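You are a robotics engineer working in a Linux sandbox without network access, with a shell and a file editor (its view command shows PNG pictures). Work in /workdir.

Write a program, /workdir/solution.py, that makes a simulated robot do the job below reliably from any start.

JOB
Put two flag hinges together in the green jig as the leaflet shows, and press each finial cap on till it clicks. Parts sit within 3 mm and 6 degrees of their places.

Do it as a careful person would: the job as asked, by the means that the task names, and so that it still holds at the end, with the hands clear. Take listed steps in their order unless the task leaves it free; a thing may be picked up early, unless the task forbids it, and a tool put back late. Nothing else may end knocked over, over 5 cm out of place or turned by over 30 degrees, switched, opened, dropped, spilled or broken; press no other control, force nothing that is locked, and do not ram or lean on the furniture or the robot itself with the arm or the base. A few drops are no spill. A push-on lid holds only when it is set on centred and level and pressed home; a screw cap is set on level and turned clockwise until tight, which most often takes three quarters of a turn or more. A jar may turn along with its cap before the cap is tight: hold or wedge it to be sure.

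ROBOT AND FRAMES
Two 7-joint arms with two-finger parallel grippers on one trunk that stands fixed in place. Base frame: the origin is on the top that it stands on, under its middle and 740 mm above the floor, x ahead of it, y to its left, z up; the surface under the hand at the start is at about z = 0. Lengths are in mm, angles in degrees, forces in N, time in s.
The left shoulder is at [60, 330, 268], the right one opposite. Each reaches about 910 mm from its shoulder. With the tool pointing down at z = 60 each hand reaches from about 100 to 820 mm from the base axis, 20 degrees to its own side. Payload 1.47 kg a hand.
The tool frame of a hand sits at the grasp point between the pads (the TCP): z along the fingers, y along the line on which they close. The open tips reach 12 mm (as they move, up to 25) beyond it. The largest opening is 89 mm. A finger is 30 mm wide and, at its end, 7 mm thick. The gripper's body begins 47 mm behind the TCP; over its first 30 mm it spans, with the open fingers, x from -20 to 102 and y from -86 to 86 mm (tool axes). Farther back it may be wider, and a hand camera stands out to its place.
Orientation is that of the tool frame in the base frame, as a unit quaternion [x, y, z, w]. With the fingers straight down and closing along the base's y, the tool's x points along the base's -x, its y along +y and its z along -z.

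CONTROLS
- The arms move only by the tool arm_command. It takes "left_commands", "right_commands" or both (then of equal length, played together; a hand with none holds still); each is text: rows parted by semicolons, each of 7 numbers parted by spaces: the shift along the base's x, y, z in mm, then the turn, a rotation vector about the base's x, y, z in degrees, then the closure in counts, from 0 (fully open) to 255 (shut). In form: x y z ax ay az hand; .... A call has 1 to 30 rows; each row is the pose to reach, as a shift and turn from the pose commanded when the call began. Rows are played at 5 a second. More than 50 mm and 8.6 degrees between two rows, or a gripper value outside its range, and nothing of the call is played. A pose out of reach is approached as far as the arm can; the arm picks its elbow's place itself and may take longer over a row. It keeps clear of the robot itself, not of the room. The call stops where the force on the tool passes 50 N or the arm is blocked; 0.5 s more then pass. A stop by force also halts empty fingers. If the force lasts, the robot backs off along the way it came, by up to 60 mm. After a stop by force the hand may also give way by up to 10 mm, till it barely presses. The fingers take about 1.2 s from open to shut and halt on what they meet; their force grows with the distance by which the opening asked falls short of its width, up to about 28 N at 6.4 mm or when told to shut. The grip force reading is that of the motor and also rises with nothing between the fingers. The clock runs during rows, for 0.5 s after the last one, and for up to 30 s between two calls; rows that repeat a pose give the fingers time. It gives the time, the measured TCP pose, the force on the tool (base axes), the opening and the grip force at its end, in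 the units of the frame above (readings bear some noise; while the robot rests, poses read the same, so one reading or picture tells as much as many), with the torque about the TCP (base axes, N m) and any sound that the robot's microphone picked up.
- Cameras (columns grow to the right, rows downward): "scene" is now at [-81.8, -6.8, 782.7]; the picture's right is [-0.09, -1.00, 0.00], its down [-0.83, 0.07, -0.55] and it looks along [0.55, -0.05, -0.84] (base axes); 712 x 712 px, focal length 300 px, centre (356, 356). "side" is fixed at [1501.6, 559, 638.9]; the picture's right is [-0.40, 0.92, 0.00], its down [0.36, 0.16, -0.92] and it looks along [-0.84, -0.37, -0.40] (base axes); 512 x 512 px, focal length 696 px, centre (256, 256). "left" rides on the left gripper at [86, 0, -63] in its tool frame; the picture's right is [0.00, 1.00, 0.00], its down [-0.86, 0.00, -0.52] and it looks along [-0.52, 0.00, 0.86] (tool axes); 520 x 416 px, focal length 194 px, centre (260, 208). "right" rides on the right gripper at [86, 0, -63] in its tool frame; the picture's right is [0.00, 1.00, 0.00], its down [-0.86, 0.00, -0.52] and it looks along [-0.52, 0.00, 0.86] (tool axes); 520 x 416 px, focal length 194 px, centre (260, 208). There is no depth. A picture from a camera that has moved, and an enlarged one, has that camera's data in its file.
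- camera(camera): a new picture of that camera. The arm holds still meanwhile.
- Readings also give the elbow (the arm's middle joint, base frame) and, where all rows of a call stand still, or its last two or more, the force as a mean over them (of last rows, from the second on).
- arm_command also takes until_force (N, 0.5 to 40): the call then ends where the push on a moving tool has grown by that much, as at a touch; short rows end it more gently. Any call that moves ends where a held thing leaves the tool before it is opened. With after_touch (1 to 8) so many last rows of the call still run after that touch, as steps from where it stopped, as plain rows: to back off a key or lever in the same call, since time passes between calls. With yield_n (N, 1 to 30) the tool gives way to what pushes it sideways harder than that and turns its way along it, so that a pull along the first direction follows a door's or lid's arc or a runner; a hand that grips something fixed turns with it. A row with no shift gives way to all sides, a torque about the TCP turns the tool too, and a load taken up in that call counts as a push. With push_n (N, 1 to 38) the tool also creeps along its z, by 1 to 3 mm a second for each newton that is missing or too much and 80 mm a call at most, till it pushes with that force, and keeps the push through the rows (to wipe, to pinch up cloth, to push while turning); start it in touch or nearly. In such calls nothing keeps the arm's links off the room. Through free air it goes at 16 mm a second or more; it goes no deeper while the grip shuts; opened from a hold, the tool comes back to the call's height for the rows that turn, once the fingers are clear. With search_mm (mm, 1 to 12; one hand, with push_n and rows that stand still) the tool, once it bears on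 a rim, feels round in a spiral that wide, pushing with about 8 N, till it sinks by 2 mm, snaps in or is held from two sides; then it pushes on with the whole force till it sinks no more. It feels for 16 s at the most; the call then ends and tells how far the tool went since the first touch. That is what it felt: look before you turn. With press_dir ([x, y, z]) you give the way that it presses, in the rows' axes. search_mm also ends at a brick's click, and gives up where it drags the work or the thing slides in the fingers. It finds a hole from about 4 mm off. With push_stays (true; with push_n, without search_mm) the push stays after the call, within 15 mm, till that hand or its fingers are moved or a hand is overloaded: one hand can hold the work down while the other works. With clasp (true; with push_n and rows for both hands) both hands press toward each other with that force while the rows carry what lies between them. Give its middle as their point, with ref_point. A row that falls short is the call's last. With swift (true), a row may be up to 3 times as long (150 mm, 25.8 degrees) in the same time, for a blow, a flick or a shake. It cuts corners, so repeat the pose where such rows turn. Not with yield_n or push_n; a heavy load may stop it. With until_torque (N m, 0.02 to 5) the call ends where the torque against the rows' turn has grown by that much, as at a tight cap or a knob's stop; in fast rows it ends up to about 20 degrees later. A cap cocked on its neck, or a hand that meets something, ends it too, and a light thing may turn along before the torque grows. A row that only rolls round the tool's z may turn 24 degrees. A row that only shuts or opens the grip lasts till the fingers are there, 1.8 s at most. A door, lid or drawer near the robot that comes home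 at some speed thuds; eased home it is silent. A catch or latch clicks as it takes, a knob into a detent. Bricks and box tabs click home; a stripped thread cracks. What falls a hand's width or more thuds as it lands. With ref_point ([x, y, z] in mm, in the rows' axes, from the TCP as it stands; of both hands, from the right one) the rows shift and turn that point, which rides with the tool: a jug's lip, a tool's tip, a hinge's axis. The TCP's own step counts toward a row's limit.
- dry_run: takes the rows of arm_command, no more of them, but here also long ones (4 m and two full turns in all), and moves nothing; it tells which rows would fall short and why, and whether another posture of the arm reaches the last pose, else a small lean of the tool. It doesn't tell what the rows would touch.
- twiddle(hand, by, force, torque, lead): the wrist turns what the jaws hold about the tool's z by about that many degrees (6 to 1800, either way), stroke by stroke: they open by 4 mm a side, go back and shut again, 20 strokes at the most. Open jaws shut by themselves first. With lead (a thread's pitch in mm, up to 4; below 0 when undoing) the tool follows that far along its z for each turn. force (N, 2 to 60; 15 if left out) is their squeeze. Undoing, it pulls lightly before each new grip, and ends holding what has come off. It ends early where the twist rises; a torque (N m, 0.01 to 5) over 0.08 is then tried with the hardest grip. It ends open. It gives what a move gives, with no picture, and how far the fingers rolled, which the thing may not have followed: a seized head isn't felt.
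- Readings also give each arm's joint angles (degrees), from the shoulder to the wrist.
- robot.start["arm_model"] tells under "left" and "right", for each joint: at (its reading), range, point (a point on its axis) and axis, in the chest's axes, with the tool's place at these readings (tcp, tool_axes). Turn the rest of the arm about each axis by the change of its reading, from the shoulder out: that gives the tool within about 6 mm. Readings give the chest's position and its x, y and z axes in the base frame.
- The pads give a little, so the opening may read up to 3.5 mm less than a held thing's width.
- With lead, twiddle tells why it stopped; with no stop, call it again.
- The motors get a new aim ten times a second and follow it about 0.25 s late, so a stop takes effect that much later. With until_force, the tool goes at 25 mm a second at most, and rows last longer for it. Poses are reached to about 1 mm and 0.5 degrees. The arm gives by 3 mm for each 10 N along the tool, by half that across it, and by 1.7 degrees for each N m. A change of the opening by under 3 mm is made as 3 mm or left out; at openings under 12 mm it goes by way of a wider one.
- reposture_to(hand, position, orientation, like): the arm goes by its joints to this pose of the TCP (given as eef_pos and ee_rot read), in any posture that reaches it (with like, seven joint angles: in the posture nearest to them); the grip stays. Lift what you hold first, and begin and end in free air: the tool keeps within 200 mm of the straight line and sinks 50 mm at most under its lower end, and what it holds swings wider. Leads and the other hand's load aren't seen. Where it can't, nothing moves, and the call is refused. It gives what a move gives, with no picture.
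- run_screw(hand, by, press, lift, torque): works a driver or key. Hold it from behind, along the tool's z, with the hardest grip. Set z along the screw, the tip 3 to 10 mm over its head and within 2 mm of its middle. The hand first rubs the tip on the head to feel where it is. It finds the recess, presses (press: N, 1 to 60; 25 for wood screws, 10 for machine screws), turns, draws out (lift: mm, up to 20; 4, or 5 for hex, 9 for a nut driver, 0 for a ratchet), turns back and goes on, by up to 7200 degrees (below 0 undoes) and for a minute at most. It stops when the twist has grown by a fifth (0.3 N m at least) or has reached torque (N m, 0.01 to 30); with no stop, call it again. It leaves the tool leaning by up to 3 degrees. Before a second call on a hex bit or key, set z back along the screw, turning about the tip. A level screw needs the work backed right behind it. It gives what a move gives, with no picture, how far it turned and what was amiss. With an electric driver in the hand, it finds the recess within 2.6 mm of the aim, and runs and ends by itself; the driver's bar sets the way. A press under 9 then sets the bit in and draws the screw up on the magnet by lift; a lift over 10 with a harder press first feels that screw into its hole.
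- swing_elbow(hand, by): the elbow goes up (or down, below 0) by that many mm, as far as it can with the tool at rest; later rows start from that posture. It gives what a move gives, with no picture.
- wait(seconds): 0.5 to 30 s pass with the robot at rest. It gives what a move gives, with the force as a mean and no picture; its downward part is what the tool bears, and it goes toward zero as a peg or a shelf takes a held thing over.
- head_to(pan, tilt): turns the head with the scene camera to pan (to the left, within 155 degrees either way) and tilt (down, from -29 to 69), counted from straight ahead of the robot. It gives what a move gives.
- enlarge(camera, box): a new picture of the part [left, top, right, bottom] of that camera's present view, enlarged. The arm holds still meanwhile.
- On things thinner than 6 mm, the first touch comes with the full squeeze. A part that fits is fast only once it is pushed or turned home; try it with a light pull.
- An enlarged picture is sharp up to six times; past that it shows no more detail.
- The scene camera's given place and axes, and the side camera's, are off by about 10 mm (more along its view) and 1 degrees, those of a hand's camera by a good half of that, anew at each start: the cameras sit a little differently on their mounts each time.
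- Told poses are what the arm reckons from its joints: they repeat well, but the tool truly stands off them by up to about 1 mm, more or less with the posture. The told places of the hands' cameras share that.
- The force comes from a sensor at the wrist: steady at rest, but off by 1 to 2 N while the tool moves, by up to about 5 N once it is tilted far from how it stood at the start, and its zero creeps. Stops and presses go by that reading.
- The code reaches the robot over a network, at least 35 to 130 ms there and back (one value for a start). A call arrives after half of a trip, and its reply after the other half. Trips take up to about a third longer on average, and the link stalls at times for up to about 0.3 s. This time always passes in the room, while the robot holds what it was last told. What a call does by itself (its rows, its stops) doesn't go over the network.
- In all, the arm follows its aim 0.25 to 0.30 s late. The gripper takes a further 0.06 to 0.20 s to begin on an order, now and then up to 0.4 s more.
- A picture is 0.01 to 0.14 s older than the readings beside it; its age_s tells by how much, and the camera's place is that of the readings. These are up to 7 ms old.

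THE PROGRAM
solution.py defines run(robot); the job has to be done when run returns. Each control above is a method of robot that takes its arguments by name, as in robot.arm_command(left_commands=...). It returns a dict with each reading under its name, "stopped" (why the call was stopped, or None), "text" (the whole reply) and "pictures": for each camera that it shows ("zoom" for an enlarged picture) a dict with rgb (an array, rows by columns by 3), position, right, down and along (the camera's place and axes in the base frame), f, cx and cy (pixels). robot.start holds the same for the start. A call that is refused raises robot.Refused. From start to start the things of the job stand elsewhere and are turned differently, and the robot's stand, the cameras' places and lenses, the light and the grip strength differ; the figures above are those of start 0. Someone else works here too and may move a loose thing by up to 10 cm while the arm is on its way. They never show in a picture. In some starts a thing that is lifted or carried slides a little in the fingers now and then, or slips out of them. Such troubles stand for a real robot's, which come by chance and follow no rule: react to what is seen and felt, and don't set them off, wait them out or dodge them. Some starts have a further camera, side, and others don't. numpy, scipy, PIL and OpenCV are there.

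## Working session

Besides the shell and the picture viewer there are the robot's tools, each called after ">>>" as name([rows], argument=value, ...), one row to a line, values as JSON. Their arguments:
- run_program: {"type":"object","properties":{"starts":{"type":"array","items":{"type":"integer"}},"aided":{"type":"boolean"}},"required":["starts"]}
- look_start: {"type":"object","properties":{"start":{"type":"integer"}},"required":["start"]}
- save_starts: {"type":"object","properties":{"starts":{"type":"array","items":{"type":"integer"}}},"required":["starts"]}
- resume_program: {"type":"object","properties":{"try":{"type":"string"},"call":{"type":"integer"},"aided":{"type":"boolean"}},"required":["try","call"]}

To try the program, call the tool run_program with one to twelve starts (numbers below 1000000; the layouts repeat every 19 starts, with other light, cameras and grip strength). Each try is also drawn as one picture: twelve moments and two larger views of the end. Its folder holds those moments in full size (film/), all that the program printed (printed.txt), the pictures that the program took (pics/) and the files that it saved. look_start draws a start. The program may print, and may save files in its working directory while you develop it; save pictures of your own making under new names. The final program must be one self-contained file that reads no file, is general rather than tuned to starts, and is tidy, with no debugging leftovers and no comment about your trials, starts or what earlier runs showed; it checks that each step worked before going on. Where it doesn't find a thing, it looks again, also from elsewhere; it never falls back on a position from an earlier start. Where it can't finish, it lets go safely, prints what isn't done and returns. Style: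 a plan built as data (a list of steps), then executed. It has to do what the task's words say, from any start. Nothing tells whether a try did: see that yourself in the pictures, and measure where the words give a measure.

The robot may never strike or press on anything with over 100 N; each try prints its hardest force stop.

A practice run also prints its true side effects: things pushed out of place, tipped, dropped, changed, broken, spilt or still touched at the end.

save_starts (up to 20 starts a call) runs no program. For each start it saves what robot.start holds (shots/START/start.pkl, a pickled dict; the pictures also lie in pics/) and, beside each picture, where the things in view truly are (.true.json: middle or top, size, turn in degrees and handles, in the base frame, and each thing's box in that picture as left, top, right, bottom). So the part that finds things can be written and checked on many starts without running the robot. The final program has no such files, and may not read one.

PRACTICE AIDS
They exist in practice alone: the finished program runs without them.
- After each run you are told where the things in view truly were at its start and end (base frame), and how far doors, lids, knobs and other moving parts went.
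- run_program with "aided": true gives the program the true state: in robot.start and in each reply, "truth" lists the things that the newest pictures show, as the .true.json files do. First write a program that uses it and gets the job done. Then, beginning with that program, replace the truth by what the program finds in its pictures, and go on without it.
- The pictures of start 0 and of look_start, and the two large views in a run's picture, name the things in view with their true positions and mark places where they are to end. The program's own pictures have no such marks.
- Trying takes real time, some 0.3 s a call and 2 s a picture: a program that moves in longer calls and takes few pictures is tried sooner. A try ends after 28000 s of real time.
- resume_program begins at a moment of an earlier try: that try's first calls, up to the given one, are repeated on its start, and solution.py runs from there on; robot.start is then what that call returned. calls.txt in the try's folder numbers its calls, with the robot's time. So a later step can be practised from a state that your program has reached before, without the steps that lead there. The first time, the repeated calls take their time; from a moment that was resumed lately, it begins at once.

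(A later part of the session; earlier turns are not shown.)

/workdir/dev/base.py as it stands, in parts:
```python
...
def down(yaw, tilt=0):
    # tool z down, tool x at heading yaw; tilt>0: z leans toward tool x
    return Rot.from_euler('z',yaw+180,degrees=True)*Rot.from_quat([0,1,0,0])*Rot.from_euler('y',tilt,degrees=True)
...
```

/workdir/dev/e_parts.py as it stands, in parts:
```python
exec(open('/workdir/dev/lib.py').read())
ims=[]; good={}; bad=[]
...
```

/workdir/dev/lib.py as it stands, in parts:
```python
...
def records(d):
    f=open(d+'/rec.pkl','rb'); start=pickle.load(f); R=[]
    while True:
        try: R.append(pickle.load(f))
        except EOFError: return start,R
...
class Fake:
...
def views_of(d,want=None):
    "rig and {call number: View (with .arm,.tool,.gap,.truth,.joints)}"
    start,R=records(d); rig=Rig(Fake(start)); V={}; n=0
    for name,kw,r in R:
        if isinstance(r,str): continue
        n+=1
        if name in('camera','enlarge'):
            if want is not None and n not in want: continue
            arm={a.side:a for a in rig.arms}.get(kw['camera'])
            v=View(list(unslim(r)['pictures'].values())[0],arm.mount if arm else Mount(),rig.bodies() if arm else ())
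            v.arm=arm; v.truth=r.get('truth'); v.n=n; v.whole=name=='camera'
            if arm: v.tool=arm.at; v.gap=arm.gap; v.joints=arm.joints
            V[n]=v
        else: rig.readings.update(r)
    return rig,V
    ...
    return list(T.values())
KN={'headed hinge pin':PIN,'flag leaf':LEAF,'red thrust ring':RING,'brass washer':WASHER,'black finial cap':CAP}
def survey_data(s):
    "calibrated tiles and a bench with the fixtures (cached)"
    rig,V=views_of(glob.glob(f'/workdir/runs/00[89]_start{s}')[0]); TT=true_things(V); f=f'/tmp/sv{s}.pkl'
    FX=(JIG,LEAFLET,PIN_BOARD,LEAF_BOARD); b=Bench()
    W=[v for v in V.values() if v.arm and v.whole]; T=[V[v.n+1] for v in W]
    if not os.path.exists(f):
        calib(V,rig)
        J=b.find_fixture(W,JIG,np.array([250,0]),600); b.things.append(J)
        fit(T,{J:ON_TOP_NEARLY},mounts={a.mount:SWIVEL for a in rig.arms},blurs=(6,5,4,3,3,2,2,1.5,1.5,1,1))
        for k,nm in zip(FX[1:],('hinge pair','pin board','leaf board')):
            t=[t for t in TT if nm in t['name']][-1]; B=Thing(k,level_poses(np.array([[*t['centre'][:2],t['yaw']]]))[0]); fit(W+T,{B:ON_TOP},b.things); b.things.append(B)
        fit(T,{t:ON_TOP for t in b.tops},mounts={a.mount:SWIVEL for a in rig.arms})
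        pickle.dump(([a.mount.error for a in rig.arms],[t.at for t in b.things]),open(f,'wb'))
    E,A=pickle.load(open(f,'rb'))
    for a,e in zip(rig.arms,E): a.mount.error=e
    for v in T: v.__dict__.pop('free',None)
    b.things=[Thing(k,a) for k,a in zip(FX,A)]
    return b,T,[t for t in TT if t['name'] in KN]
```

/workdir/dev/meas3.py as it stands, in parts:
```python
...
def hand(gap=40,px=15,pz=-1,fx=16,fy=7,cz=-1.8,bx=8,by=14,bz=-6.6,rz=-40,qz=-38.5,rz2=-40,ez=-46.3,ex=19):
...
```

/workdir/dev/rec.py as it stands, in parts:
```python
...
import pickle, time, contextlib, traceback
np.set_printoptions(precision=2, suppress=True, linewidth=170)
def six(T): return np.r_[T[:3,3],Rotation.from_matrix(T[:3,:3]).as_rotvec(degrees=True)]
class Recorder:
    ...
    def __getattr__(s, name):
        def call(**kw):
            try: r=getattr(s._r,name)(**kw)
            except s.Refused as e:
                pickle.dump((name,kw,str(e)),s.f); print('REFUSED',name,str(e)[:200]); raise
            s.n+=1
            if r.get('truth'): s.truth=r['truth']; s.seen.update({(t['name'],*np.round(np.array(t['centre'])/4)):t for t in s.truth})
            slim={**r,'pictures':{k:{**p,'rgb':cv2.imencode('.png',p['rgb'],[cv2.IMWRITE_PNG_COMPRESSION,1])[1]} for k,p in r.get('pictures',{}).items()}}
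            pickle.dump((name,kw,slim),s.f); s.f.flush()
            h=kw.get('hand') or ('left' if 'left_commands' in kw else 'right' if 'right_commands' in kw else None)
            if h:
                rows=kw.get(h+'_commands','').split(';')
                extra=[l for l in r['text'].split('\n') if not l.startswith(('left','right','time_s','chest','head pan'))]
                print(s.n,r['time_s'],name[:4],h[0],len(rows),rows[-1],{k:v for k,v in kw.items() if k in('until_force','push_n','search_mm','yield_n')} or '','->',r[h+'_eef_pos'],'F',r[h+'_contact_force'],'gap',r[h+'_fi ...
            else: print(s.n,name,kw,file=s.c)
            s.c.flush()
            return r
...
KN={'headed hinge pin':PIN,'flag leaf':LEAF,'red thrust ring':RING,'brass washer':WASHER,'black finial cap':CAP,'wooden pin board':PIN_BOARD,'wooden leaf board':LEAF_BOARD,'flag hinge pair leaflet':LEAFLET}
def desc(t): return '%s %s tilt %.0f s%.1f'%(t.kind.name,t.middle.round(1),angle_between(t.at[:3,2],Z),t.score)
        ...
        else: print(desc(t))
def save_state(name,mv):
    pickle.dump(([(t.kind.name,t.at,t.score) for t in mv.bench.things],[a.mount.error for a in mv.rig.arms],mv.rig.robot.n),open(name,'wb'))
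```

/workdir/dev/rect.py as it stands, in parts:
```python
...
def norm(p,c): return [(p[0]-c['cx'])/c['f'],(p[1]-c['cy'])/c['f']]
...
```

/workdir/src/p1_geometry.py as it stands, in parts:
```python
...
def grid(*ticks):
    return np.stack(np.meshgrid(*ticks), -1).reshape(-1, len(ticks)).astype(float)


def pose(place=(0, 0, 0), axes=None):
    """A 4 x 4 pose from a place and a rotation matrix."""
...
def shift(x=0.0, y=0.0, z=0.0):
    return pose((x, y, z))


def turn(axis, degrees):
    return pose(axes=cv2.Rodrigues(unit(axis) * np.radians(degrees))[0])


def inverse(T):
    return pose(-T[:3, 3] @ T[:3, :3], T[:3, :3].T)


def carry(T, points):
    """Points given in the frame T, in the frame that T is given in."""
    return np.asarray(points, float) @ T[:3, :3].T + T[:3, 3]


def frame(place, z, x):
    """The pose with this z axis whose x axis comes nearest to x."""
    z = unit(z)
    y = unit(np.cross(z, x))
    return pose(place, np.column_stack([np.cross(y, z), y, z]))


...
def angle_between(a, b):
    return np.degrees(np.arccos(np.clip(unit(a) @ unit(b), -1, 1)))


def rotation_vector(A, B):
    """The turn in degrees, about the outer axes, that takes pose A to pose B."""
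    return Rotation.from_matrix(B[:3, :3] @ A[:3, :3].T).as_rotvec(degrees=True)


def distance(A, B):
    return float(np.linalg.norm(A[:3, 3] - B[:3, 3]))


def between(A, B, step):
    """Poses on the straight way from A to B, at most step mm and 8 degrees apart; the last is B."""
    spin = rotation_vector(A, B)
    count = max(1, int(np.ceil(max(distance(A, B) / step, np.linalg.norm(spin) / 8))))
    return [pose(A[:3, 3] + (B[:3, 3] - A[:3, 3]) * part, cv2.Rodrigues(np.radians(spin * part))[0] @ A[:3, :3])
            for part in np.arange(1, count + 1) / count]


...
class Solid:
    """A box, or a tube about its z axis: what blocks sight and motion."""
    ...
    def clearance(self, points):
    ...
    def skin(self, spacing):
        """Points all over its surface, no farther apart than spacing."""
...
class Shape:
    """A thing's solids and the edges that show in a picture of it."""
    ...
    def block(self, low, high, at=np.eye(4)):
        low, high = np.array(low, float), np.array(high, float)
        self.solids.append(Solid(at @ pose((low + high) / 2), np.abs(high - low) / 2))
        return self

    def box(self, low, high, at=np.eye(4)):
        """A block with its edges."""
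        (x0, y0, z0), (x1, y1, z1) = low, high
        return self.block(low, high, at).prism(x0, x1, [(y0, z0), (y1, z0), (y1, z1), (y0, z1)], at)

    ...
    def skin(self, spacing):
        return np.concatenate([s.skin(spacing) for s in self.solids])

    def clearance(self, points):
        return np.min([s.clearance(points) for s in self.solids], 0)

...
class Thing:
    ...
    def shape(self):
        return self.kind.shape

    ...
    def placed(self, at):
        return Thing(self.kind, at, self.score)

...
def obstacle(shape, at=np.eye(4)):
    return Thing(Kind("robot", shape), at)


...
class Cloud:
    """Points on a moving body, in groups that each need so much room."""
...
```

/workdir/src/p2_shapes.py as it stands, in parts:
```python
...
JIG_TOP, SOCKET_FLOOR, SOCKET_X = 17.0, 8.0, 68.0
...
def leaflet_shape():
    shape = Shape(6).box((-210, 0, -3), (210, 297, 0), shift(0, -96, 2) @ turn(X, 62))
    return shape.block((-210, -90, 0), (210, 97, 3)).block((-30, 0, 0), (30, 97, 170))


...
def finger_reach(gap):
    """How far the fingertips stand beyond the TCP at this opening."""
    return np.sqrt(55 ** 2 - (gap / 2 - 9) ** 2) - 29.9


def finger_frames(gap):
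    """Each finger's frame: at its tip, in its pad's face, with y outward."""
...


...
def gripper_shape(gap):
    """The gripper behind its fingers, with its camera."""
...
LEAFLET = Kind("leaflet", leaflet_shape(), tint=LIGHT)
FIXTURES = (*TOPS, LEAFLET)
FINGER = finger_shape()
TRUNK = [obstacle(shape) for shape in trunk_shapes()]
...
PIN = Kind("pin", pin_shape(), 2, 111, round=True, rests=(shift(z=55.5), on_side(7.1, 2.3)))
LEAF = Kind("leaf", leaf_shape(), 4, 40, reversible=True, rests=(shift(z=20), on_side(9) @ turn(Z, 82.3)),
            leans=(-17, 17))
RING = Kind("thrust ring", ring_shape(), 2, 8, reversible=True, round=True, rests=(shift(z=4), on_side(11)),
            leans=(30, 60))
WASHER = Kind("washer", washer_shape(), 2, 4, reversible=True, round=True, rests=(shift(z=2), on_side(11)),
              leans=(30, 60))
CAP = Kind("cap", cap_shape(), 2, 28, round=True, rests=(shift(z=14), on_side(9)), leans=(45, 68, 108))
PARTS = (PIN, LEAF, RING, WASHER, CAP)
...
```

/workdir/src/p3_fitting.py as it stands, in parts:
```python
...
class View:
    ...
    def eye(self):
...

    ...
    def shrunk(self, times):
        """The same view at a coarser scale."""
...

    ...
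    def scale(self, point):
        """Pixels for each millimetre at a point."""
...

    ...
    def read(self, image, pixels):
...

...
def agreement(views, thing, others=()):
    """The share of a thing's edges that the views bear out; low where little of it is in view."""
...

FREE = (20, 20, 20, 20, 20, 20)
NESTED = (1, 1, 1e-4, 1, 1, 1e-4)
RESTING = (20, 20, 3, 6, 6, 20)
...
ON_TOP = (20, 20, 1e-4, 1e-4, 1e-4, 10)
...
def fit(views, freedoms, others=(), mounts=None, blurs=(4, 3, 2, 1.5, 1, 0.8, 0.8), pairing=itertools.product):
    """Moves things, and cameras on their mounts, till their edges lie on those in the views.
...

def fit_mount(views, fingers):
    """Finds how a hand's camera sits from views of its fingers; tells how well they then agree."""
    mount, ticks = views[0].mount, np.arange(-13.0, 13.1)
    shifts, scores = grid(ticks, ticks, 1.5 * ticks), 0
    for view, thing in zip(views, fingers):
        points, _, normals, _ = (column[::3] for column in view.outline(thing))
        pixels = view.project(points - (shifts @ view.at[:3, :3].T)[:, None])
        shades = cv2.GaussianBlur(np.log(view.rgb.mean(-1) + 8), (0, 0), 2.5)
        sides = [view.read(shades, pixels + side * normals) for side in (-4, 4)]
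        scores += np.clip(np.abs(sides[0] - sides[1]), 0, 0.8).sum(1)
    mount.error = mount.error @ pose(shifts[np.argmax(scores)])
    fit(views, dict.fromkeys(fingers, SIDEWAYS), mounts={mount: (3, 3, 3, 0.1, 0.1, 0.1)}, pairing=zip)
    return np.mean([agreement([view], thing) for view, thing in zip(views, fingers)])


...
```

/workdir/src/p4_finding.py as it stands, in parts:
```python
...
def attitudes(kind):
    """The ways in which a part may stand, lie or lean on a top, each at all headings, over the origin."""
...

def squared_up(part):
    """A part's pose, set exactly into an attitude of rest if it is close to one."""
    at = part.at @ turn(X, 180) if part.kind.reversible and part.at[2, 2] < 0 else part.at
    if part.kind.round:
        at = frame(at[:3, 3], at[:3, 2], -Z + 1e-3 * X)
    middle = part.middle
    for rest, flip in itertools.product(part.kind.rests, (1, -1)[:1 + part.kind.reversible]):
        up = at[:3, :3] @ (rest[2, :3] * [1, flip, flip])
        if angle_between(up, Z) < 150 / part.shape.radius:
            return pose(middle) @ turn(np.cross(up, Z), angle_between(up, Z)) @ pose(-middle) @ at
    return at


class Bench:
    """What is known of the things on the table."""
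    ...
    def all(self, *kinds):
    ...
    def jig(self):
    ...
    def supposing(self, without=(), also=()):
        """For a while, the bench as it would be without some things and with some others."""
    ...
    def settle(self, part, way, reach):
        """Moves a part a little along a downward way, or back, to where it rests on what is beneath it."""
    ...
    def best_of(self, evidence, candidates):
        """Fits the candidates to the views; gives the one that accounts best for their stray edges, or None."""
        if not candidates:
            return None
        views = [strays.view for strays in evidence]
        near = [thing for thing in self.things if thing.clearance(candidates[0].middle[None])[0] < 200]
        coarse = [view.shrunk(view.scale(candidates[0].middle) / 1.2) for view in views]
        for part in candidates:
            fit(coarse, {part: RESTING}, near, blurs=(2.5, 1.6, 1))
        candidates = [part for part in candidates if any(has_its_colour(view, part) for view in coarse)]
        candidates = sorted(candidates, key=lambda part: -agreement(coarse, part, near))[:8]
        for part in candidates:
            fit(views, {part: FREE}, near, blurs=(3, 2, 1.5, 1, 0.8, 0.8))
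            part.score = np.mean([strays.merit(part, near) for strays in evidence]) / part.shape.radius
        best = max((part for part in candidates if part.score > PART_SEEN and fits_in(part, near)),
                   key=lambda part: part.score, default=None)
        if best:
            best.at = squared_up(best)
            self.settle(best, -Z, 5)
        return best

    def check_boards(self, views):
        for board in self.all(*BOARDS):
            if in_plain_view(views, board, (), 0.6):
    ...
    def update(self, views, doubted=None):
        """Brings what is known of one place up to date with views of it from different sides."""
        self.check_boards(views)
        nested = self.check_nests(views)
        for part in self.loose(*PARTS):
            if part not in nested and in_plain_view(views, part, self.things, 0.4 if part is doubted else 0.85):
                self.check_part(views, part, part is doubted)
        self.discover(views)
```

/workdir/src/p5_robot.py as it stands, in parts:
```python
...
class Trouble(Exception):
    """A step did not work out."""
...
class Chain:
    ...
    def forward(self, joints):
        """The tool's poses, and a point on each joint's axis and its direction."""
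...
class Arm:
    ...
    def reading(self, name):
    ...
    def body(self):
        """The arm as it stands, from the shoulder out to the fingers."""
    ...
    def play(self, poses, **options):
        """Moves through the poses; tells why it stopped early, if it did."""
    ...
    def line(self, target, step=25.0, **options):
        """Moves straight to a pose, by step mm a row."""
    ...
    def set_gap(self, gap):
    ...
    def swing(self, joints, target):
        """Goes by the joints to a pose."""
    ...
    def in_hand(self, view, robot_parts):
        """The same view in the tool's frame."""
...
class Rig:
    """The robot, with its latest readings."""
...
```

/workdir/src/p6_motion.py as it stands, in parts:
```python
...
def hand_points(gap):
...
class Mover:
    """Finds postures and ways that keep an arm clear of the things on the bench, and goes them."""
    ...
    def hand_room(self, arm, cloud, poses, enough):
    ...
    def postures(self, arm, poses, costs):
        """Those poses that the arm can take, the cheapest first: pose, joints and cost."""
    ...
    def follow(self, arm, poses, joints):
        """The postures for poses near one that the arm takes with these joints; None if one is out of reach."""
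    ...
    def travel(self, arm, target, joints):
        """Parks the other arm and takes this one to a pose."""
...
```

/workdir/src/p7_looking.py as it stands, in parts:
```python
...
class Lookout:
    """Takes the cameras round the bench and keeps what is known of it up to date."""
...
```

```bash
cd /workdir && python3 - <<'E'
p='/workdir/src/p2_shapes.py'; s=open(p).read()
s=s.replace("box((-210, 0, -3), (210, 297, 0), shift(0, -96, 2) @ turn(X, 62))","box((-210, 0, -1.5), (210, 301, 0), shift(0, -96.7, 5.3) @ turn(X, 59.8))")
s=s.replace("block((-210, -90, 0), (210, 97, 3))","block((-211, -98, 0), (211, 98, 5))")
open(p,'w').write(s)
p='/workdir/src/p4_finding.py'; s=open(p).read()
s=s.replace('''def squared_up(part):
    """A part's pose, set exactly into an attitude of rest if it is close to one."""''','''def squared_up(part, slack):
    """A part's pose, set exactly into an attitude of rest if it is within some degrees of one."""''')
s=s.replace("< 150 / part.shape.radius:","< slack:")
s=s.replace('''        if best:
            best.at = squared_up(best)
            self.settle(best, -Z, 5)
        return best

    def check_boards(self, views):
''','''        return best and self.at_rest(best)

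    def at_rest(self, part):
        """A part as it must lie: it leans only where something is in the way of its lying flat."""
        def lowest(thing):
            return carry(thing.at, thing.shape.skin(4))[:, 2].min()

        flat = part.placed(squared_up(part, 350 / part.shape.radius))
        flat.at = shift(z=lowest(part) - lowest(flat)) @ flat.at
        self.settle(flat, -Z, 7)
        if clearance(carry(flat.at, flat.shape.skin(4)), self.things, 1).min() < -1.5 or lowest(flat) > lowest(part) + 5:
            flat = part.placed(squared_up(part, 2))
            self.settle(flat, -Z, 5)
        return flat

    def check_fixtures(self, views):
        for leaflet in self.all(LEAFLET):
            fit(views, {leaflet: (2, 2, 1e-4, 1e-4, 1e-4, 0.1)}, self.things)
''').replace("self.check_boards(","self.check_fixtures(")
open(p,'w').write(s)
E
cat > src/p8_planning.py <<'E'


# ---------------------------------------------------------------- choosing grips and routes

MOST_TILT = 62.0        # of the tool from straight down
STAND_OFF = 100.0       # how far back along the tool a hand begins and ends its work on a part
ENTRY = 12.0            # how far over its goal a part begins to go straight down
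SIGHTING = 45.0         # how far back from there the hand looks at the goal
SPINS = np.array([turn(Z, angle) for angle in range(0, 360, 15)])


@dataclass(eq=False)
class Pinch:
    """Two opposite sides of a part that the pads can bear on, in a frame whose y axis joins them."""
    at: np.ndarray
    width: float
    sides: tuple            # for each pad, the points (x, z) that it should cover
    least: float            # the share of them that gives a hold
    cost: float = 0.0
    walls: tuple = ()       # planes (normal, height) in the part's frame that the fingers must stay over
    skim: float = 1.0       # how far the fingers stay over what the part lies on


@dataclass(eq=False)
class Grip:
    at: np.ndarray          # the tool in the part's frame
    pinch: Pinch
    opening: float
    cost: float


@dataclass
class Stance:
    at: np.ndarray
    joints: np.ndarray
    cost: float


@dataclass
class Goal:
    """Where a part is to go: any of some poses, which differ by a turn about the vertical."""
    poses: np.ndarray
    floor: float            # the fingers stay over this height
    depth: float = 0.0      # how far the part slides down a pin or into a socket


@dataclass
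class Transfer:
    arm: Arm
    part: Thing
    grip: Grip
    pick: Stance
    put: Stance
    goal: Goal
    cost: float

    @property
    def end(self):
        return self.put.at @ inverse(self.grip.at)


def across(width, z0, z1, least, cost=0.0):
    return Pinch(np.eye(4), width, (grid((0,), np.linspace(z0, z1, 12)),) * 2, least, cost)


def end_to_end(slope):
    """From a leaf's barrel to the end of its flag, at the slope at which it may lie."""
    drop, length = 56 * np.sin(np.radians(slope)), np.arange(-12, 12.1)
    sides = grid((0,), length), grid(drop + np.array([-1, 0, 1]), length)
    return Pinch(turn(Z, slope - 90) @ shift(y=23.4), 64.8, sides, 0.03, 4.0, skim=0.2)


def by_flag(middle, cost):
    return Pinch(np.eye(4), 3, (grid(middle + np.arange(-10, 11, 4), np.arange(5, 20, 3)),) * 2, 0.3, cost, ((X, 12),))


PINCHES = {PIN: [across(10, 32, 53, 0.2)],
           LEAF: [by_flag(32, 0), by_flag(54, 3), across(18, 12, 19, 0.6, 4), *map(end_to_end, (-7.7, 0, 7.7)),
                  Pinch(turn(X, 90), 40, (grid((-7, 7, 14), (-2, 2)),) * 2, 0.6, 2)],
           RING: [across(22, -3.5, 3.5, 0.4)],
           WASHER: [across(22, -2, 2, 0.25)],
           CAP: [across(18, -13.5, -0.5, 0.35)]}


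def grips_of(pinch, ends):
    """The grips by a pinch that keep the fingers over the floor (normal, height) at both ends of a transfer."""
    offsets = grid(np.arange(-16, 16.1, 0.5), np.arange(-18, 6.1, 0.25))
    reach, centre = finger_reach(pinch.width), np.concatenate(pinch.sides).mean(0)
    tips = np.concatenate([carry(at, solid.corners) for at in finger_frames(pinch.width) for solid in FINGER.solids])
    for side, lean in itertools.product((0, 180), np.arange(0, 360, 7.5)):
        axes = turn(Z, side) @ turn(Y, lean)
        tool = pinch.at @ shift(centre[0], 0, centre[1]) @ axes
        tilts = np.array([angle_between(-tool[:3, 2], normal) for normal, _ in ends])
        if tilts.max() > MOST_TILT or max(abs(tool[:3, 1] @ normal) for normal, _ in ends) > 0.45:
            continue
        covered = []
        for points in pinch.sides:
            x, z = (((points - centre) @ axes[:3:2, :3:2]) + offsets[:, None]).transpose(2, 0, 1)
            covered.append(np.clip(np.minimum(15 - np.abs(x), -1.42 - z) / 1.5, 0, 1).mean(1))
        hold = np.minimum(*covered)
        shifts = np.column_stack([-offsets[:, 0], 0 * hold, -offsets[:, 1] - reach])
        room = [(carry(tool, tips) @ normal).min() + shifts @ (normal @ tool[:3, :3]) - height
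                for normal, height in (*ends, *pinch.walls)]
        chosen = set()
        for rise in (0, 2.5, 5, 9, 12, 16):
            allowed = (room[0] >= pinch.skim + rise) & (np.min(room[1:], 0) >= 0) & (hold >= pinch.least)
            if allowed.any():
                chosen.add(np.argmax(np.where(allowed, hold - 1e-3 * np.hypot(*(offsets + [0, 6]).T), -1)))
        for best, (spare, cost) in itertools.product(chosen, ((11, 0), (5, 3))):
            cost += pinch.cost + ((tilts / 22) ** 2).sum() + 3 * pinch.least / hold[best]
            yield Grip(tool @ pose(shifts[best]), pinch, max(pinch.width + spare, 12), cost)


def backed(at, by):
    return at @ shift(z=-by)


def lifted(at, by):
    return shift(z=by) @ at


def way_out(at):
    """From where a part is gripped to where the hand is free to swing."""
    return [lifted(at, 20), backed(lifted(at, 20), STAND_OFF - 20)]


def way_in(at, depth):
    """The poses from which a hand looks at the goal, and from which it goes straight down."""
    entry = lifted(at, depth + ENTRY)
    return [backed(entry, SIGHTING), entry]


@lru_cache(maxsize=64)
def closing_cloud(width, opening):
    return Cloud(hand_points(width)[0], *hand_points(opening))


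class Planner:
    """Works out which arm takes a part, how, and by way of which stops."""

    def __init__(self, mover):
        self.mover, self.rig, self.bench = mover, mover.rig, mover.bench

    def stance(self, arm, part, grip, poses, carrying):
        """The best of these tool poses at which to grip or let go; carrying gives the way of the full hand from it."""
        cloud = closing_cloud(grip.pinch.width, grip.opening)
        with self.bench.supposing(without=[part]):
            poses = poses[self.mover.hand_room(arm, cloud, poses, 1) > -0.6]
            near, wide = (self.mover.hand_room(arm, cloud, lifted(poses, by), by + 1) for by in (3, 10))
            costs = 2 * np.maximum(3.2 - near, 0) + 0.15 * (11 - wide)
            load = Cloud((carry(inverse(grip.at), part.shape.skin(8)), 0.0))
            for at, joints, cost in itertools.islice(self.mover.postures(arm, poses[near > 0.8], costs[near > 0.8]), 5):
                stops = [at, *carrying(at)]
                full = [between(a, b, 12) for a, b in zip(stops, stops[1:])]
                sweep = [*full[0], *full[1], *between(at, backed(at, STAND_OFF), 12)]
                if (self.mover.hand_room(arm, cloud, sweep, 1).min() > 0.5
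                        and self.mover.hand_room(arm, load, full[1], 3).min() > 2
                        and self.mover.follow(arm, sweep, joints) is not None):
                    return Stance(at, joints, cost)
        return None

    def picks(self, part, goal):
        """The grips that suit both a part's attitude and the goal's, the best first, each with its stances."""
        up, goal_up = part.at[2, :3], goal.poses[0, 2, :3]
        ends = (up, (part.shape.skin(4) @ up).min()), (goal_up, goal.floor - goal.poses[0, 2, 3])
        spins = SPINS if part.kind.round and abs(up[2]) > 0.99 else SPINS[:1]
        grips = [grip for pinch in PINCHES[part.kind] for grip in grips_of(pinch, ends)
                 if len(spins) == 1 or grip.at[1, 1] > 0]

        @lru_cache(maxsize=None)
        def pick(grip, arm):
            return self.stance(arm, part, grip, part.at @ spins @ grip.at, way_out)

        return sorted(grips, key=lambda grip: grip.cost), pick

    def arms_for(self, *points):
        return [arm for arm in self.rig.arms
                if all(np.linalg.norm(point - arm.chain.shoulder) < 930 for point in points)]

    def transfer(self, part, goal, picks):
        """The best way to take a part to a goal in one grip, or None."""
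        best, (grips, pick_of) = None, picks
        for grip, arm in itertools.product(grips, self.arms_for(part.middle, goal.poses[0, :3, 3])):
            if best and grip.cost > min(best.cost - 2, best.grip.cost + 4):
                break
            pick = pick_of(grip, arm)
            put = pick and self.stance(arm, part, grip, goal.poses @ grip.at, lambda at: way_in(at, goal.depth)[::-1])
            if put:
                hidden = goal.depth > 0 and inverse(grip.at)[0, 3] < -18
                cost = grip.cost + pick.cost + put.cost + 6 * hidden + (arm not in self.mover.working)
                if not best or cost < best.cost:
                    best = Transfer(arm, part, grip, pick, put, goal, cost)
        return best

    def free_spots(self, part):
        """Places on the table with room to put a part down and take it again, the best first."""
        spots = carry(self.bench.jig.at, grid(np.arange(-420, 421, 30), np.arange(-270, 271, 30), (0,)))
        others = [thing for thing in (*self.bench.things, *TRUNK) if thing is not part]
        room = np.min([thing.clearance(spots + z * Z) for thing in others for z in (8, 90)], 0)
        reach = np.abs([np.linalg.norm((spots - arm.chain.shoulder)[:, :2], axis=1) - 450 for arm in self.rig.arms])
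        way = sum(np.linalg.norm(spots - thing.middle, axis=1) for thing in (part, self.bench.jig))
        costs = np.maximum(130 - room, 0) / 15 + reach.min(0) / 100 + np.minimum(reach.max(0), 300) / 150 + way / 300
        spots = spots[np.argsort(costs)][room[np.argsort(costs)] > 55]
        for _ in range(6):
            if len(spots):
                yield spots[0]
                spots = spots[np.linalg.norm(spots - spots[0], axis=1) > 110]

    def stops(self, part, rests):
        """Transfers that set a part down on free spots in these attitudes."""
        for rest in rests:
            upright = abs(rest[2, 2]) > 0.99
            picks = self.picks(part, Goal(rest[None], 0.2))
            for spot, spins in itertools.product(self.free_spots(part), [SPINS] if upright else
                                                 [SPINS[i::12] for i in (0, 6, 3, 9)]):
                transfer = self.transfer(part, Goal(pose(spot) @ spins @ rest, 0.2), picks)
                if transfer:
                    yield transfer

    @staticmethod
    def either_way_up(kind, at):
        return [at, at @ turn(X, 180)][:1 + kind.reversible]

    def stable_rests(self, kind):
        rests = kind.rests[1:] if kind in (PIN, CAP) else kind.rests if kind is LEAF else kind.rests[:1]
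        return [at for rest in rests for at in self.either_way_up(kind, rest)]

    def route(self, part, goal, hops):
        """The first transfer of a route of so many that takes a part to its goal, or None."""
        if hops == 1:
            goals = [Goal(poses, goal.floor, goal.depth) for poses in self.either_way_up(part.kind, goal.poses)]
            transfers = filter(None, [self.transfer(part, one, self.picks(part, one)) for one in goals])
            return min(transfers, key=lambda transfer: transfer.cost, default=None)
        for first in itertools.islice(self.stops(part, self.stable_rests(part.kind)), 8):
            moved = part.placed(squared_up(part.placed(first.end), 1))
            with self.bench.supposing(without=[part], also=[moved]):
                if self.route(moved, goal, hops - 1):
                    return first
        return None
E
cat > src/p9_handling.py <<'E'


# ---------------------------------------------------------------- handling parts

TOUCH = 5.0             # N: the push at which a feeling move ends


class Hands:
    """Picks parts up and puts them down."""

    def __init__(self, lookout):
        self.lookout, self.mover, self.bench = lookout, lookout.mover, lookout.bench

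    def reach(self, arm, target, stance):
        """Swings to a pose near a stance, in a posture like its own."""
        joints = self.mover.follow(arm, [target], stance.joints)
        if joints is None:
            raise Trouble("the pose is out of reach")
        self.mover.travel(arm, target, joints[0])

    def sight(self, arm, part):
        """Measures a part afresh from where the hand is; tells whether it is still there."""
        view = arm.view(part.middle, part.shape.radius + 12)
        seen = part.placed(part.at)
        freedom = ON_TOP if abs(part.at[2, 2]) > 0.999 else ACROSS
        fit_closely(view, seen, freedom, self.bench.things)
        score = agreement([view.shrunk(view.scale(part.middle) / 2.5)], seen, self.bench.things)
        log("sight", six(inverse(part.at) @ seen.at), "%.2f" % score)
        if score < 0.45 or distance(seen.at, part.at) > 6:
            return False
        part.at = seen.at
        return True

    @staticmethod
    def holds(arm, grip):
        return grip.pinch.width - 4.5 < arm.gap < grip.pinch.width + 2.5

    def pick(self, transfer):
        arm, part, grip = transfer.arm, transfer.part, transfer.grip
        tool = inverse(part.at) @ transfer.pick.at
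        arm.set_gap(grip.opening)
        self.reach(arm, backed(part.at @ tool, STAND_OFF), transfer.pick)
        for back in (40, 5):
            if not self.sight(arm, part):
                arm.line(backed(transfer.pick.at, STAND_OFF))
                raise Trouble(f"the {part.kind.name} is not where it was")
            stopped = arm.line(backed(part.at @ tool, back), 20 if back > 5 else 5, **({} if back > 5 else {"until_force": TOUCH}))
        if stopped:
            arm.line(backed(arm.at, STAND_OFF - 10))
            raise Trouble(f"the fingers met something on their way to the {part.kind.name}")
        arm.line(part.at @ tool, 1.5, until_force=TOUCH)
        log("at grip", six(inverse(part.at @ tool) @ arm.at))
        arm.set_gap(0)
        arm.load = part.placed(inverse(arm.at) @ part.at @ tool @ inverse(grip.at))
        self.bench.things.remove(part)
        first, second = way_out(arm.at)
        arm.play(between(arm.at, first, 6) + between(first, second, 20))
        self.measure_load(arm, grip)

    def measure_load(self, arm, grip):
        """Sees how the part sits in the fingers."""
        load = arm.load
        parts = [obstacle(gripper_shape(round(arm.gap))), *(obstacle(FINGER, at) for at in finger_frames(grip.pinch.width))]
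        view = arm.in_hand(arm.view(carry(arm.at, load.middle), load.shape.radius + 10), parts)
        seen = load.placed(load.at)
        fit_closely(view, seen, IN_FINGERS, ())
        score = agreement([view.shrunk(view.scale(load.middle) / 2.5)], seen)
        log("load", seen.middle - load.middle, rotation_vector(load.at, seen.at), "%.2f" % score, "gap", arm.gap)
        if not self.holds(arm, grip) or score < 0.35:
            raise Trouble(f"the {load.kind.name} is not in the fingers")
        load.at = seen.at

    @staticmethod
    def tool_for(arm, end, planned):
        """The tool's pose that puts its load there; a round part keeps the planned heading of the hand."""
        load = arm.load
        if not load.kind.round:
            return end @ inverse(load.at)
        held = frame(load.at[:3, 3], load.at[:3, 2], Y)
        return frame(end[:3, 3], end[:3, 2], planned[:3, 1]) @ inverse(held)

    @staticmethod
    def lower(arm, target, depth):
        """Feels down to a pose, slowly where the part enters and where it lands; tells how far over it that ended."""
        heights = [arm.at[2, 3] - target[2, 3], depth + 2.5, max(depth - 4, 2.5), 2.5, -2.5]
        poses = [at for top, end, step in zip(heights, heights[1:], (5, 1.2, 5, 1.0)) if top > end
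                 for at in between(lifted(target, top), lifted(target, end), step)]
        arm.play(poses, until_force=TOUCH)
        return arm.at[2, 3] - target[2, 3]

    def let_go(self, arm, grip):
        arm.set_gap(grip.opening)
        arm.load = None
        near = backed(arm.at, 24)
        arm.play(between(arm.at, near, 8) + between(near, backed(arm.at, STAND_OFF), 20))

    def put(self, transfer, aim=None):
        """Takes the load to its goal and lets go of it there; aim tells by sight how far off the goal is."""
        arm, grip, depth = transfer.arm, transfer.grip, transfer.goal.depth
        self.reach(arm, way_in(transfer.put.at, depth)[0], transfer.put)
        self.measure_load(arm, grip)
        end = pose(aim(arm)) @ transfer.end if aim else transfer.end
        target = self.tool_for(arm, end, transfer.put.at)
        arm.line(lifted(target, depth + ENTRY), 15)
        short = self.lower(arm, target, depth)
        log("lowered", short, arm.reading("contact_force"), six(inverse(target) @ arm.at))
        if short > 6:
            raise Trouble(f"the {arm.load.kind.name} does not go down")
        transfer.part.at = end
        self.let_go(arm, grip)
        self.bench.things.append(transfer.part)
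E
cat > src/pz_job.py <<'E'


# ---------------------------------------------------------------- the job

PIN_TIP = SOCKET_FLOOR + PIN.height


@dataclass(frozen=True)
class Seat:
    """A part's place in one of the two hinges."""
    name: str
    kind: Kind
    bottom: float           # the height of its underside
    floor: float            # the fingers stay over this height
    flag: float             # degrees from pointing outward
    end: int                # 0 or 1: at which end of the jig

    def at(self, jig):
        return jig.at @ turn(Z, 180 * self.end) @ shift(SOCKET_X, 0, self.bottom + self.kind.height / 2) @ turn(Z, self.flag)

    def goal(self, jig):
        poses = self.at(jig) @ (SPINS if self.kind.round else SPINS[:1])
        return Goal(poses, self.floor, (JIG_TOP if self.kind is PIN else PIN_TIP) - self.bottom)


LAYERS = [("pin", PIN, SOCKET_FLOOR, 40, 0), ("lower leaf", LEAF, 18, 36, 0), ("thrust ring", RING, 58, 50, 0),
          ("upper leaf", LEAF, 66, 84, 180), ("washer", WASHER, 106, 100, 0), ("cap", CAP, 110, 102, 0)]
SEATS = [Seat(*layer, end) for layer in LAYERS for end in (0, 1)]


class Fitter:
    """Does the steps of the plan."""

    def __init__(self, robot):
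        self.rig, self.bench = Rig(robot), Bench()
        self.mover = Mover(self.rig, self.bench)
        self.lookout, self.planner = Lookout(self.mover), Planner(self.mover)
        self.hands = Hands(self.lookout)

    def aim(self, arm, seat):
        """How far off its known place the socket or the tip of the pin is seen."""
        if seat.kind is PIN:
            mark, point = self.bench.jig, seat.at(self.bench.jig)[:3, 3] * [1, 1, 0] + JIG_TOP * Z
        else:
            mark = self.bench.mounted[SEATS[seat.end]]
            point = carry(mark.at, (PIN.height / 2 - 6) * Z)
        view = arm.view(point, 24)
        view.robot_parts.append(arm.load.placed(arm.at @ arm.load.at))
        seen = mark.placed(mark.at)
        with self.bench.supposing(without=[mark]):
            fit_closely(view, seen, ACROSS_ONLY, self.bench.things)
            score = agreement([view], seen, self.bench.things)
        log("aim", seen.middle - mark.middle, "%.2f" % score)
        return (carry(seen.at @ inverse(mark.at), point) - seat.at(self.bench.jig)[:3, 3]) * [1, 1, 0]

    def next_transfer(self, seat):
        goal = seat.goal(self.bench.jig)
        for hops in (1, 2, 3):
            routes = list(filter(None, [self.planner.route(part, goal, hops) for part in self.bench.loose(seat.kind)]))
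            if routes:
                return min(routes, key=lambda transfer: transfer.cost)
        raise Trouble(f"there is no way to take a {seat.kind.name} to its place")

    def mount(self, seat):
        while seat not in self.bench.mounted:
            transfer = self.next_transfer(seat)
            log_transfer(transfer)
            self.hands.pick(transfer)
            if transfer.goal.depth:
                self.hands.put(transfer, lambda arm: self.aim(arm, seat))
                self.bench.mounted[seat] = transfer.part
            else:
                self.hands.put(transfer)
                transfer.part.at = squared_up(transfer.part, 1)
E
python3 - <<'E'
p='/workdir/src/p3_fitting.py'; s=open(p).read()
s=s.replace("NESTED = (","ACROSS = (0.12, 0.12, 0.12, 1, 1, 3)        # so stiff that a single close view moves a thing only across its sight\nACROSS_ONLY = (0.12, 0.12, 0.12, 1e-4, 1e-4, 1e-4)\nIN_FINGERS = (3, 0.3, 3, 0.5, 5, 0.5)\nNESTED = (")
s=s.replace('''def fit_mount(''','''def fit_closely(view, thing, freedom, others):
    """Fits a thing to a close view, from a few millimetres off."""
    loose = [max(f, 0.6) if f > 0.01 else f for f in freedom]
    fit([view.shrunk(view.scale(thing.middle) / 1.6)], {thing: loose}, others, blurs=(4, 3, 2, 1.2))
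    fit([view], {thing: freedom}, others, blurs=(3, 2, 1.5, 1, 1))


def fit_mount(''')
open(p,'w').write(s)
p='/workdir/dev/rec.py'; s=open(p).read()
s=s[:s.index('def save_state')]+'''ROBOT=None
def log(*a): print('  ',ROBOT.n if ROBOT else '',*a)
def log_transfer(t):
    log('transfer',t.arm.side,desc(t.part),'w',t.grip.pinch.width,t.grip.opening,'hold',inverse(t.grip.at)[:3,3],'tilts %.0f %.0f'%tuple(np.sign(s.at[2,0]+1e-6)*angle_between(s.at[:3,2],-Z) for s in(t.pick,t.put)),'cost %.1f'%t.cost,'to',t.end[:3,3].round(),'cpu %.0f'%time.process_time())
ALLK={k.name:k for k in PARTS+FIXTURES}
def save_state(F):
    b=F.bench; n=F.rig.robot.n
    pickle.dump(dict(things=[(t.kind.name,t.at,t.score) for t in b.things],mounted={SEATS.index(k):b.things.index(t) for k,t in b.mounted.items()},
        errors=[a.mount.error for a in F.rig.arms],closure=[a.closure for a in F.rig.arms],working=[a.side for a in F.mover.working],n=n,extra=getattr(F,'pressed',None),
        parked={a.side:[(t.at,[(s.at,s.half,s.round) for s in t.shape.solids]) for t in v] for a,v in F.mover.parked.items()},
        readings={k:v for k,v in F.rig.readings.items() if k not in('pictures','truth')}),open(f'state_{n}.pkl','wb'))
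def load_state(F,path):
    d=pickle.load(open(path,'rb')); b=F.bench
    b.things=[Thing(ALLK[k],a,sc) for k,a,sc in d['things']]; b.mounted={SEATS[k]:b.things[i] for k,i in d['mounted'].items()}
    for a,e,c in zip(F.rig.arms,d['errors'],d['closure']):
        a.mount.error=e; a.closure=c; F.mover.parked[a]=[]
        for at,so in d['parked'][a.side]:
            sh=Shape(1); sh.solids=[Solid(*x) for x in so]; F.mover.parked[a].append(obstacle(sh,at))
    F.rig.readings.update(d['readings']); F.mover.working=[a for a in F.rig.arms if a.side in d['working']]; F.rig.robot.n=d['n']
def fitter(robot,resume=None):
    global ROBOT
    ROBOT=robot
    if resume: robot.start=pickle.load(open(f'/workdir/runs/{resume[0]}/rec.pkl','rb')); robot.f.seek(0); robot.f.truncate(); pickle.dump({**robot.start,'first':resume[1]},robot.f)
    F=Fitter(robot)
    if resume: load_state(F,f'/workdir/runs/{resume[0]}/state_{resume[1]}.pkl')
    return F
'''
open(p,'w').write(s)
p='/workdir/dev/lib.py'; s=open(p).read()
s=s.replace("np.set_printoptions(","exec(open('/workdir/dev/rec.py').read())\nnp.set_printoptions(",1).replace("V={}; n=0","V={}; n=start.get('first',0)")
s=s.replace("KN={'headed hinge pin':PIN,'flag leaf':LEAF,'red thrust ring':RING,'brass washer':WASHER,'black finial cap':CAP}\n","").replace("if t['name'] in KN]","if KN.get(t['name']) in PARTS]")
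open(p,'w').write(s)
E
cat > /tmp/a.py <<'E'
exec(open('/workdir/dev/lib.py').read())
for s in (0,5):
    d=f'/workdir/runs/011_start{s}'; st,R=records(d); F=Fitter(Fake(st))
    for n,kw,r in R:
        if n=='reposture_to' and not isinstance(r,str): F.rig.readings.update(r)
    for a in F.rig.arms:
        q=F.mover.upright(a,np.sign(a.chain.shoulder[1])*100,0); at=a.chain.forward(q[None])[0][0]
        F.rig.readings.update({a.side+'_joint angles':q,a.side+'_eef_pos':at[:3,3],a.side+'_ee_rot':Rotation.from_matrix(at[:3,:3]).as_quat()}); F.mover.parked[a]=a.body()
    F.bench.things=[Thing(ALLK[k],a,sc) for k,a,sc in pickle.load(open(d+'/state.pkl','rb'))[0] if not 3<sc<5]
    for p in F.bench.all(*PARTS):
        with F.bench.supposing([p]):
            if p.score: p.at=F.bench.at_rest(p).at
    for seat in SEATS:
        while seat not in F.bench.mounted:
            t=F.next_transfer(seat); log_transfer(t); t.part.at=t.end; t.part.at=squared_up(t.part,1)
            if t.goal.depth: F.bench.mounted[seat]=t.part
E
python3 /tmp/a.py | tr -s ' '
```

```text
 transfer right pin [283.1 168. 59.5] tilt 0 s0.0 w 10 21 hold [ 0. 0. 53.95] tilts -0 0 cost 3.5 to [568. 25. 64.] cpu 3
 transfer right pin [234.5 155.4 59.5] tilt 1 s0.0 w 10 21 hold [ 0. 0. 53.95] tilts 1 0 cost 3.6 to [432. 25. 64.] cpu 4
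 transfer right leaf [682.5 -26.3 31.9] tilt 0 s9.3 w 3 14 hold [30.29 0. 29.42] tilts 7 7 cost 4.4 to [568. 25. 38.] cpu 33
 transfer right leaf [657. 59.9 26.9] tilt 14 s7.7 w 3 14 hold [30.29 0. 29.42] tilts -7 7 cost 3.9 to [432. 25. 38.] cpu 41
 transfer right thrust ring [387. -71.3 3.9] tilt 0 s8.8 w 22 33 hold [-0. 0. 22.06] tilts 0 0 cost 5.4 to [568. 25. 62.] cpu 46
 transfer left thrust ring [ 513.3 -116.6 11. ] tilt 90 s7.9 w 22 33 hold [ 0.5 0. 23.06] tilts 38 -52 cost 14.8 to [432. 25. 62.] cpu 48
 transfer right leaf [524.9 -72.2 19.9] tilt 0 s8.6 w 3 14 hold [32. 0. 26.59] tilts 0 0 cost 3.5 to [568. 25. 86.] cpu 53
 transfer right leaf [769.6 -13.1 31.9] tilt 0 s8.1 w 3 14 hold [25.56 0. 32.74] tilts 15 15 cost 6.5 to [432. 25. 86.] cpu 58
 transfer right washer [184.7 142. 28. ] tilt 0 s0.0 w 22 33 hold [13.5 0. 23.81] tilts -15 -15 cost 7.7 to [568. 25. 108.] cpu 62
 transfer right washer [138.1 130.5 28. ] tilt 0 s0.0 w 22 33 hold [13.5 0. 23.81] tilts -15 -15 cost 7.9 to [432. 25. 108.] cpu 64
 transfer right cap [377.3 122.1 8.9] tilt 90 s9.3 w 18 29 hold [-9.95 0. 17.9 ] tilts 45 -45 cost 16.2 to [568. 25. 124.] cpu 68
 transfer right cap [257. -93.7 8.8] tilt 90 s10.9 w 18 29 hold [-13.26 0. 17.8 ] tilts 52 -38 cost 16.4 to [432. 25. 124.] cpu 71
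 transfer right pin [ 501.8 -530.1 59.5] tilt 1 s0.0 w 10 21 hold [11. 0. 52.76] tilts -15 -15 cost 4.1 to [ 287. -252. 64.] cpu 72
 transfer right pin [ 471.6 -490. 59.5] tilt 1 s0.0 w 10 21 hold [ 5.55 0. 53.59] tilts -7 -8 cost 2.7 to [ 384. -348. 64.] cpu 73
 transfer left leaf [ 62.4 -133.7 31.9] tilt 0 s7.5 w 3 14 hold [25.56 0. 32.74] tilts 15 15 cost 5.7 to [ 287. -252. 38.] cpu 93
 transfer right leaf [99.9 4.2 26.7] tilt 15 s6.1 w 64.8 75.8 hold [ 10.04 -23.4 19.8 ] tilts -45 -38 cost 15.3 to [ 384. -348. 38.] cpu 109
 transfer right thrust ring [ 426.2 -574.5 3.9] tilt 0 s8.8 w 22 33 hold [13.5 0. 21.81] tilts -15 -15 cost 6.6 to [ 287. -252. 62.] cpu 115
 transfer left thrust ring [ 268.5 -322.7 3.9] tilt 0 s8.9 w 22 33 hold [-13.5 0. 21.81] tilts 15 15 cost 7.7 to [ 384. -348. 62.] cpu 118
 transfer right leaf [ -55.1 -105.2 19.9] tilt 0 s8.7 w 3 14 hold [-54.97 0. 18.19] tilts 8 7 cost 21.0 to [ 287. -252. 86.] cpu 124
 transfer right leaf [ 333.9 -175.2 5.7] tilt 90 s8.8 w 64.8 75.8 hold [ -0. -23.4 11.25] tilts 0 0 cost 8.8 to [165. 124. 9.] cpu 150
 transfer right leaf [165.2 100.5 5.9] tilt 90 s8.8 w 64.8 75.8 hold [ 1.69 23.4 16. ] tilts -30 60 cost 24.0 to [165. 124. 20.] cpu 154
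 transfer right leaf [142.5 117.7 20. ] tilt 0 s8.8 w 3 14 hold [33.16 0. 21.07] tilts -8 -8 cost 4.3 to [ 384. -348. 86.] cpu 157
 transfer right washer [ 534.1 -571. 28. ] tilt 1 s0.0 w 22 33 hold [13.5 0. 23.81] tilts -15 -15 cost 7.4 to [ 287. -252. 108.] cpu 158
 transfer right washer [ 563.8 -608.7 28. ] tilt 1 s0.0 w 22 33 hold [14. 0. 23.81] tilts -14 -15 cost 6.6 to [ 384. -348. 108.] cpu 159
 transfer right cap [ 488.8 -298.3 8.7] tilt 90 s12.1 w 18 29 hold [-7. 0. 19.1] tilts 0 0 cost 3.0 to [ 379. -640. 9.] cpu 162
 transfer right cap [ 378.5 -639.6 9. ] tilt 90 s12.1 w 18 29 hold [-13.26 0. 17.8 ] tilts 52 -38 cost 15.7 to [ 287. -252. 124.] cpu 163Traceback (most recent call last):
  File "/tmp/a.py", line 15, in <module>
    t=F.next_transfer(seat); log_transfer(t); t.part.at=t.end; t.part.at=squared_up(t.part,1)
  File "/workdir/src/pz_job.py", line 62, in next_transfer
    raise Trouble(f"there is no way to take a {seat.kind.name} to its place")
Trouble: there is no way to take a cap to its place
```

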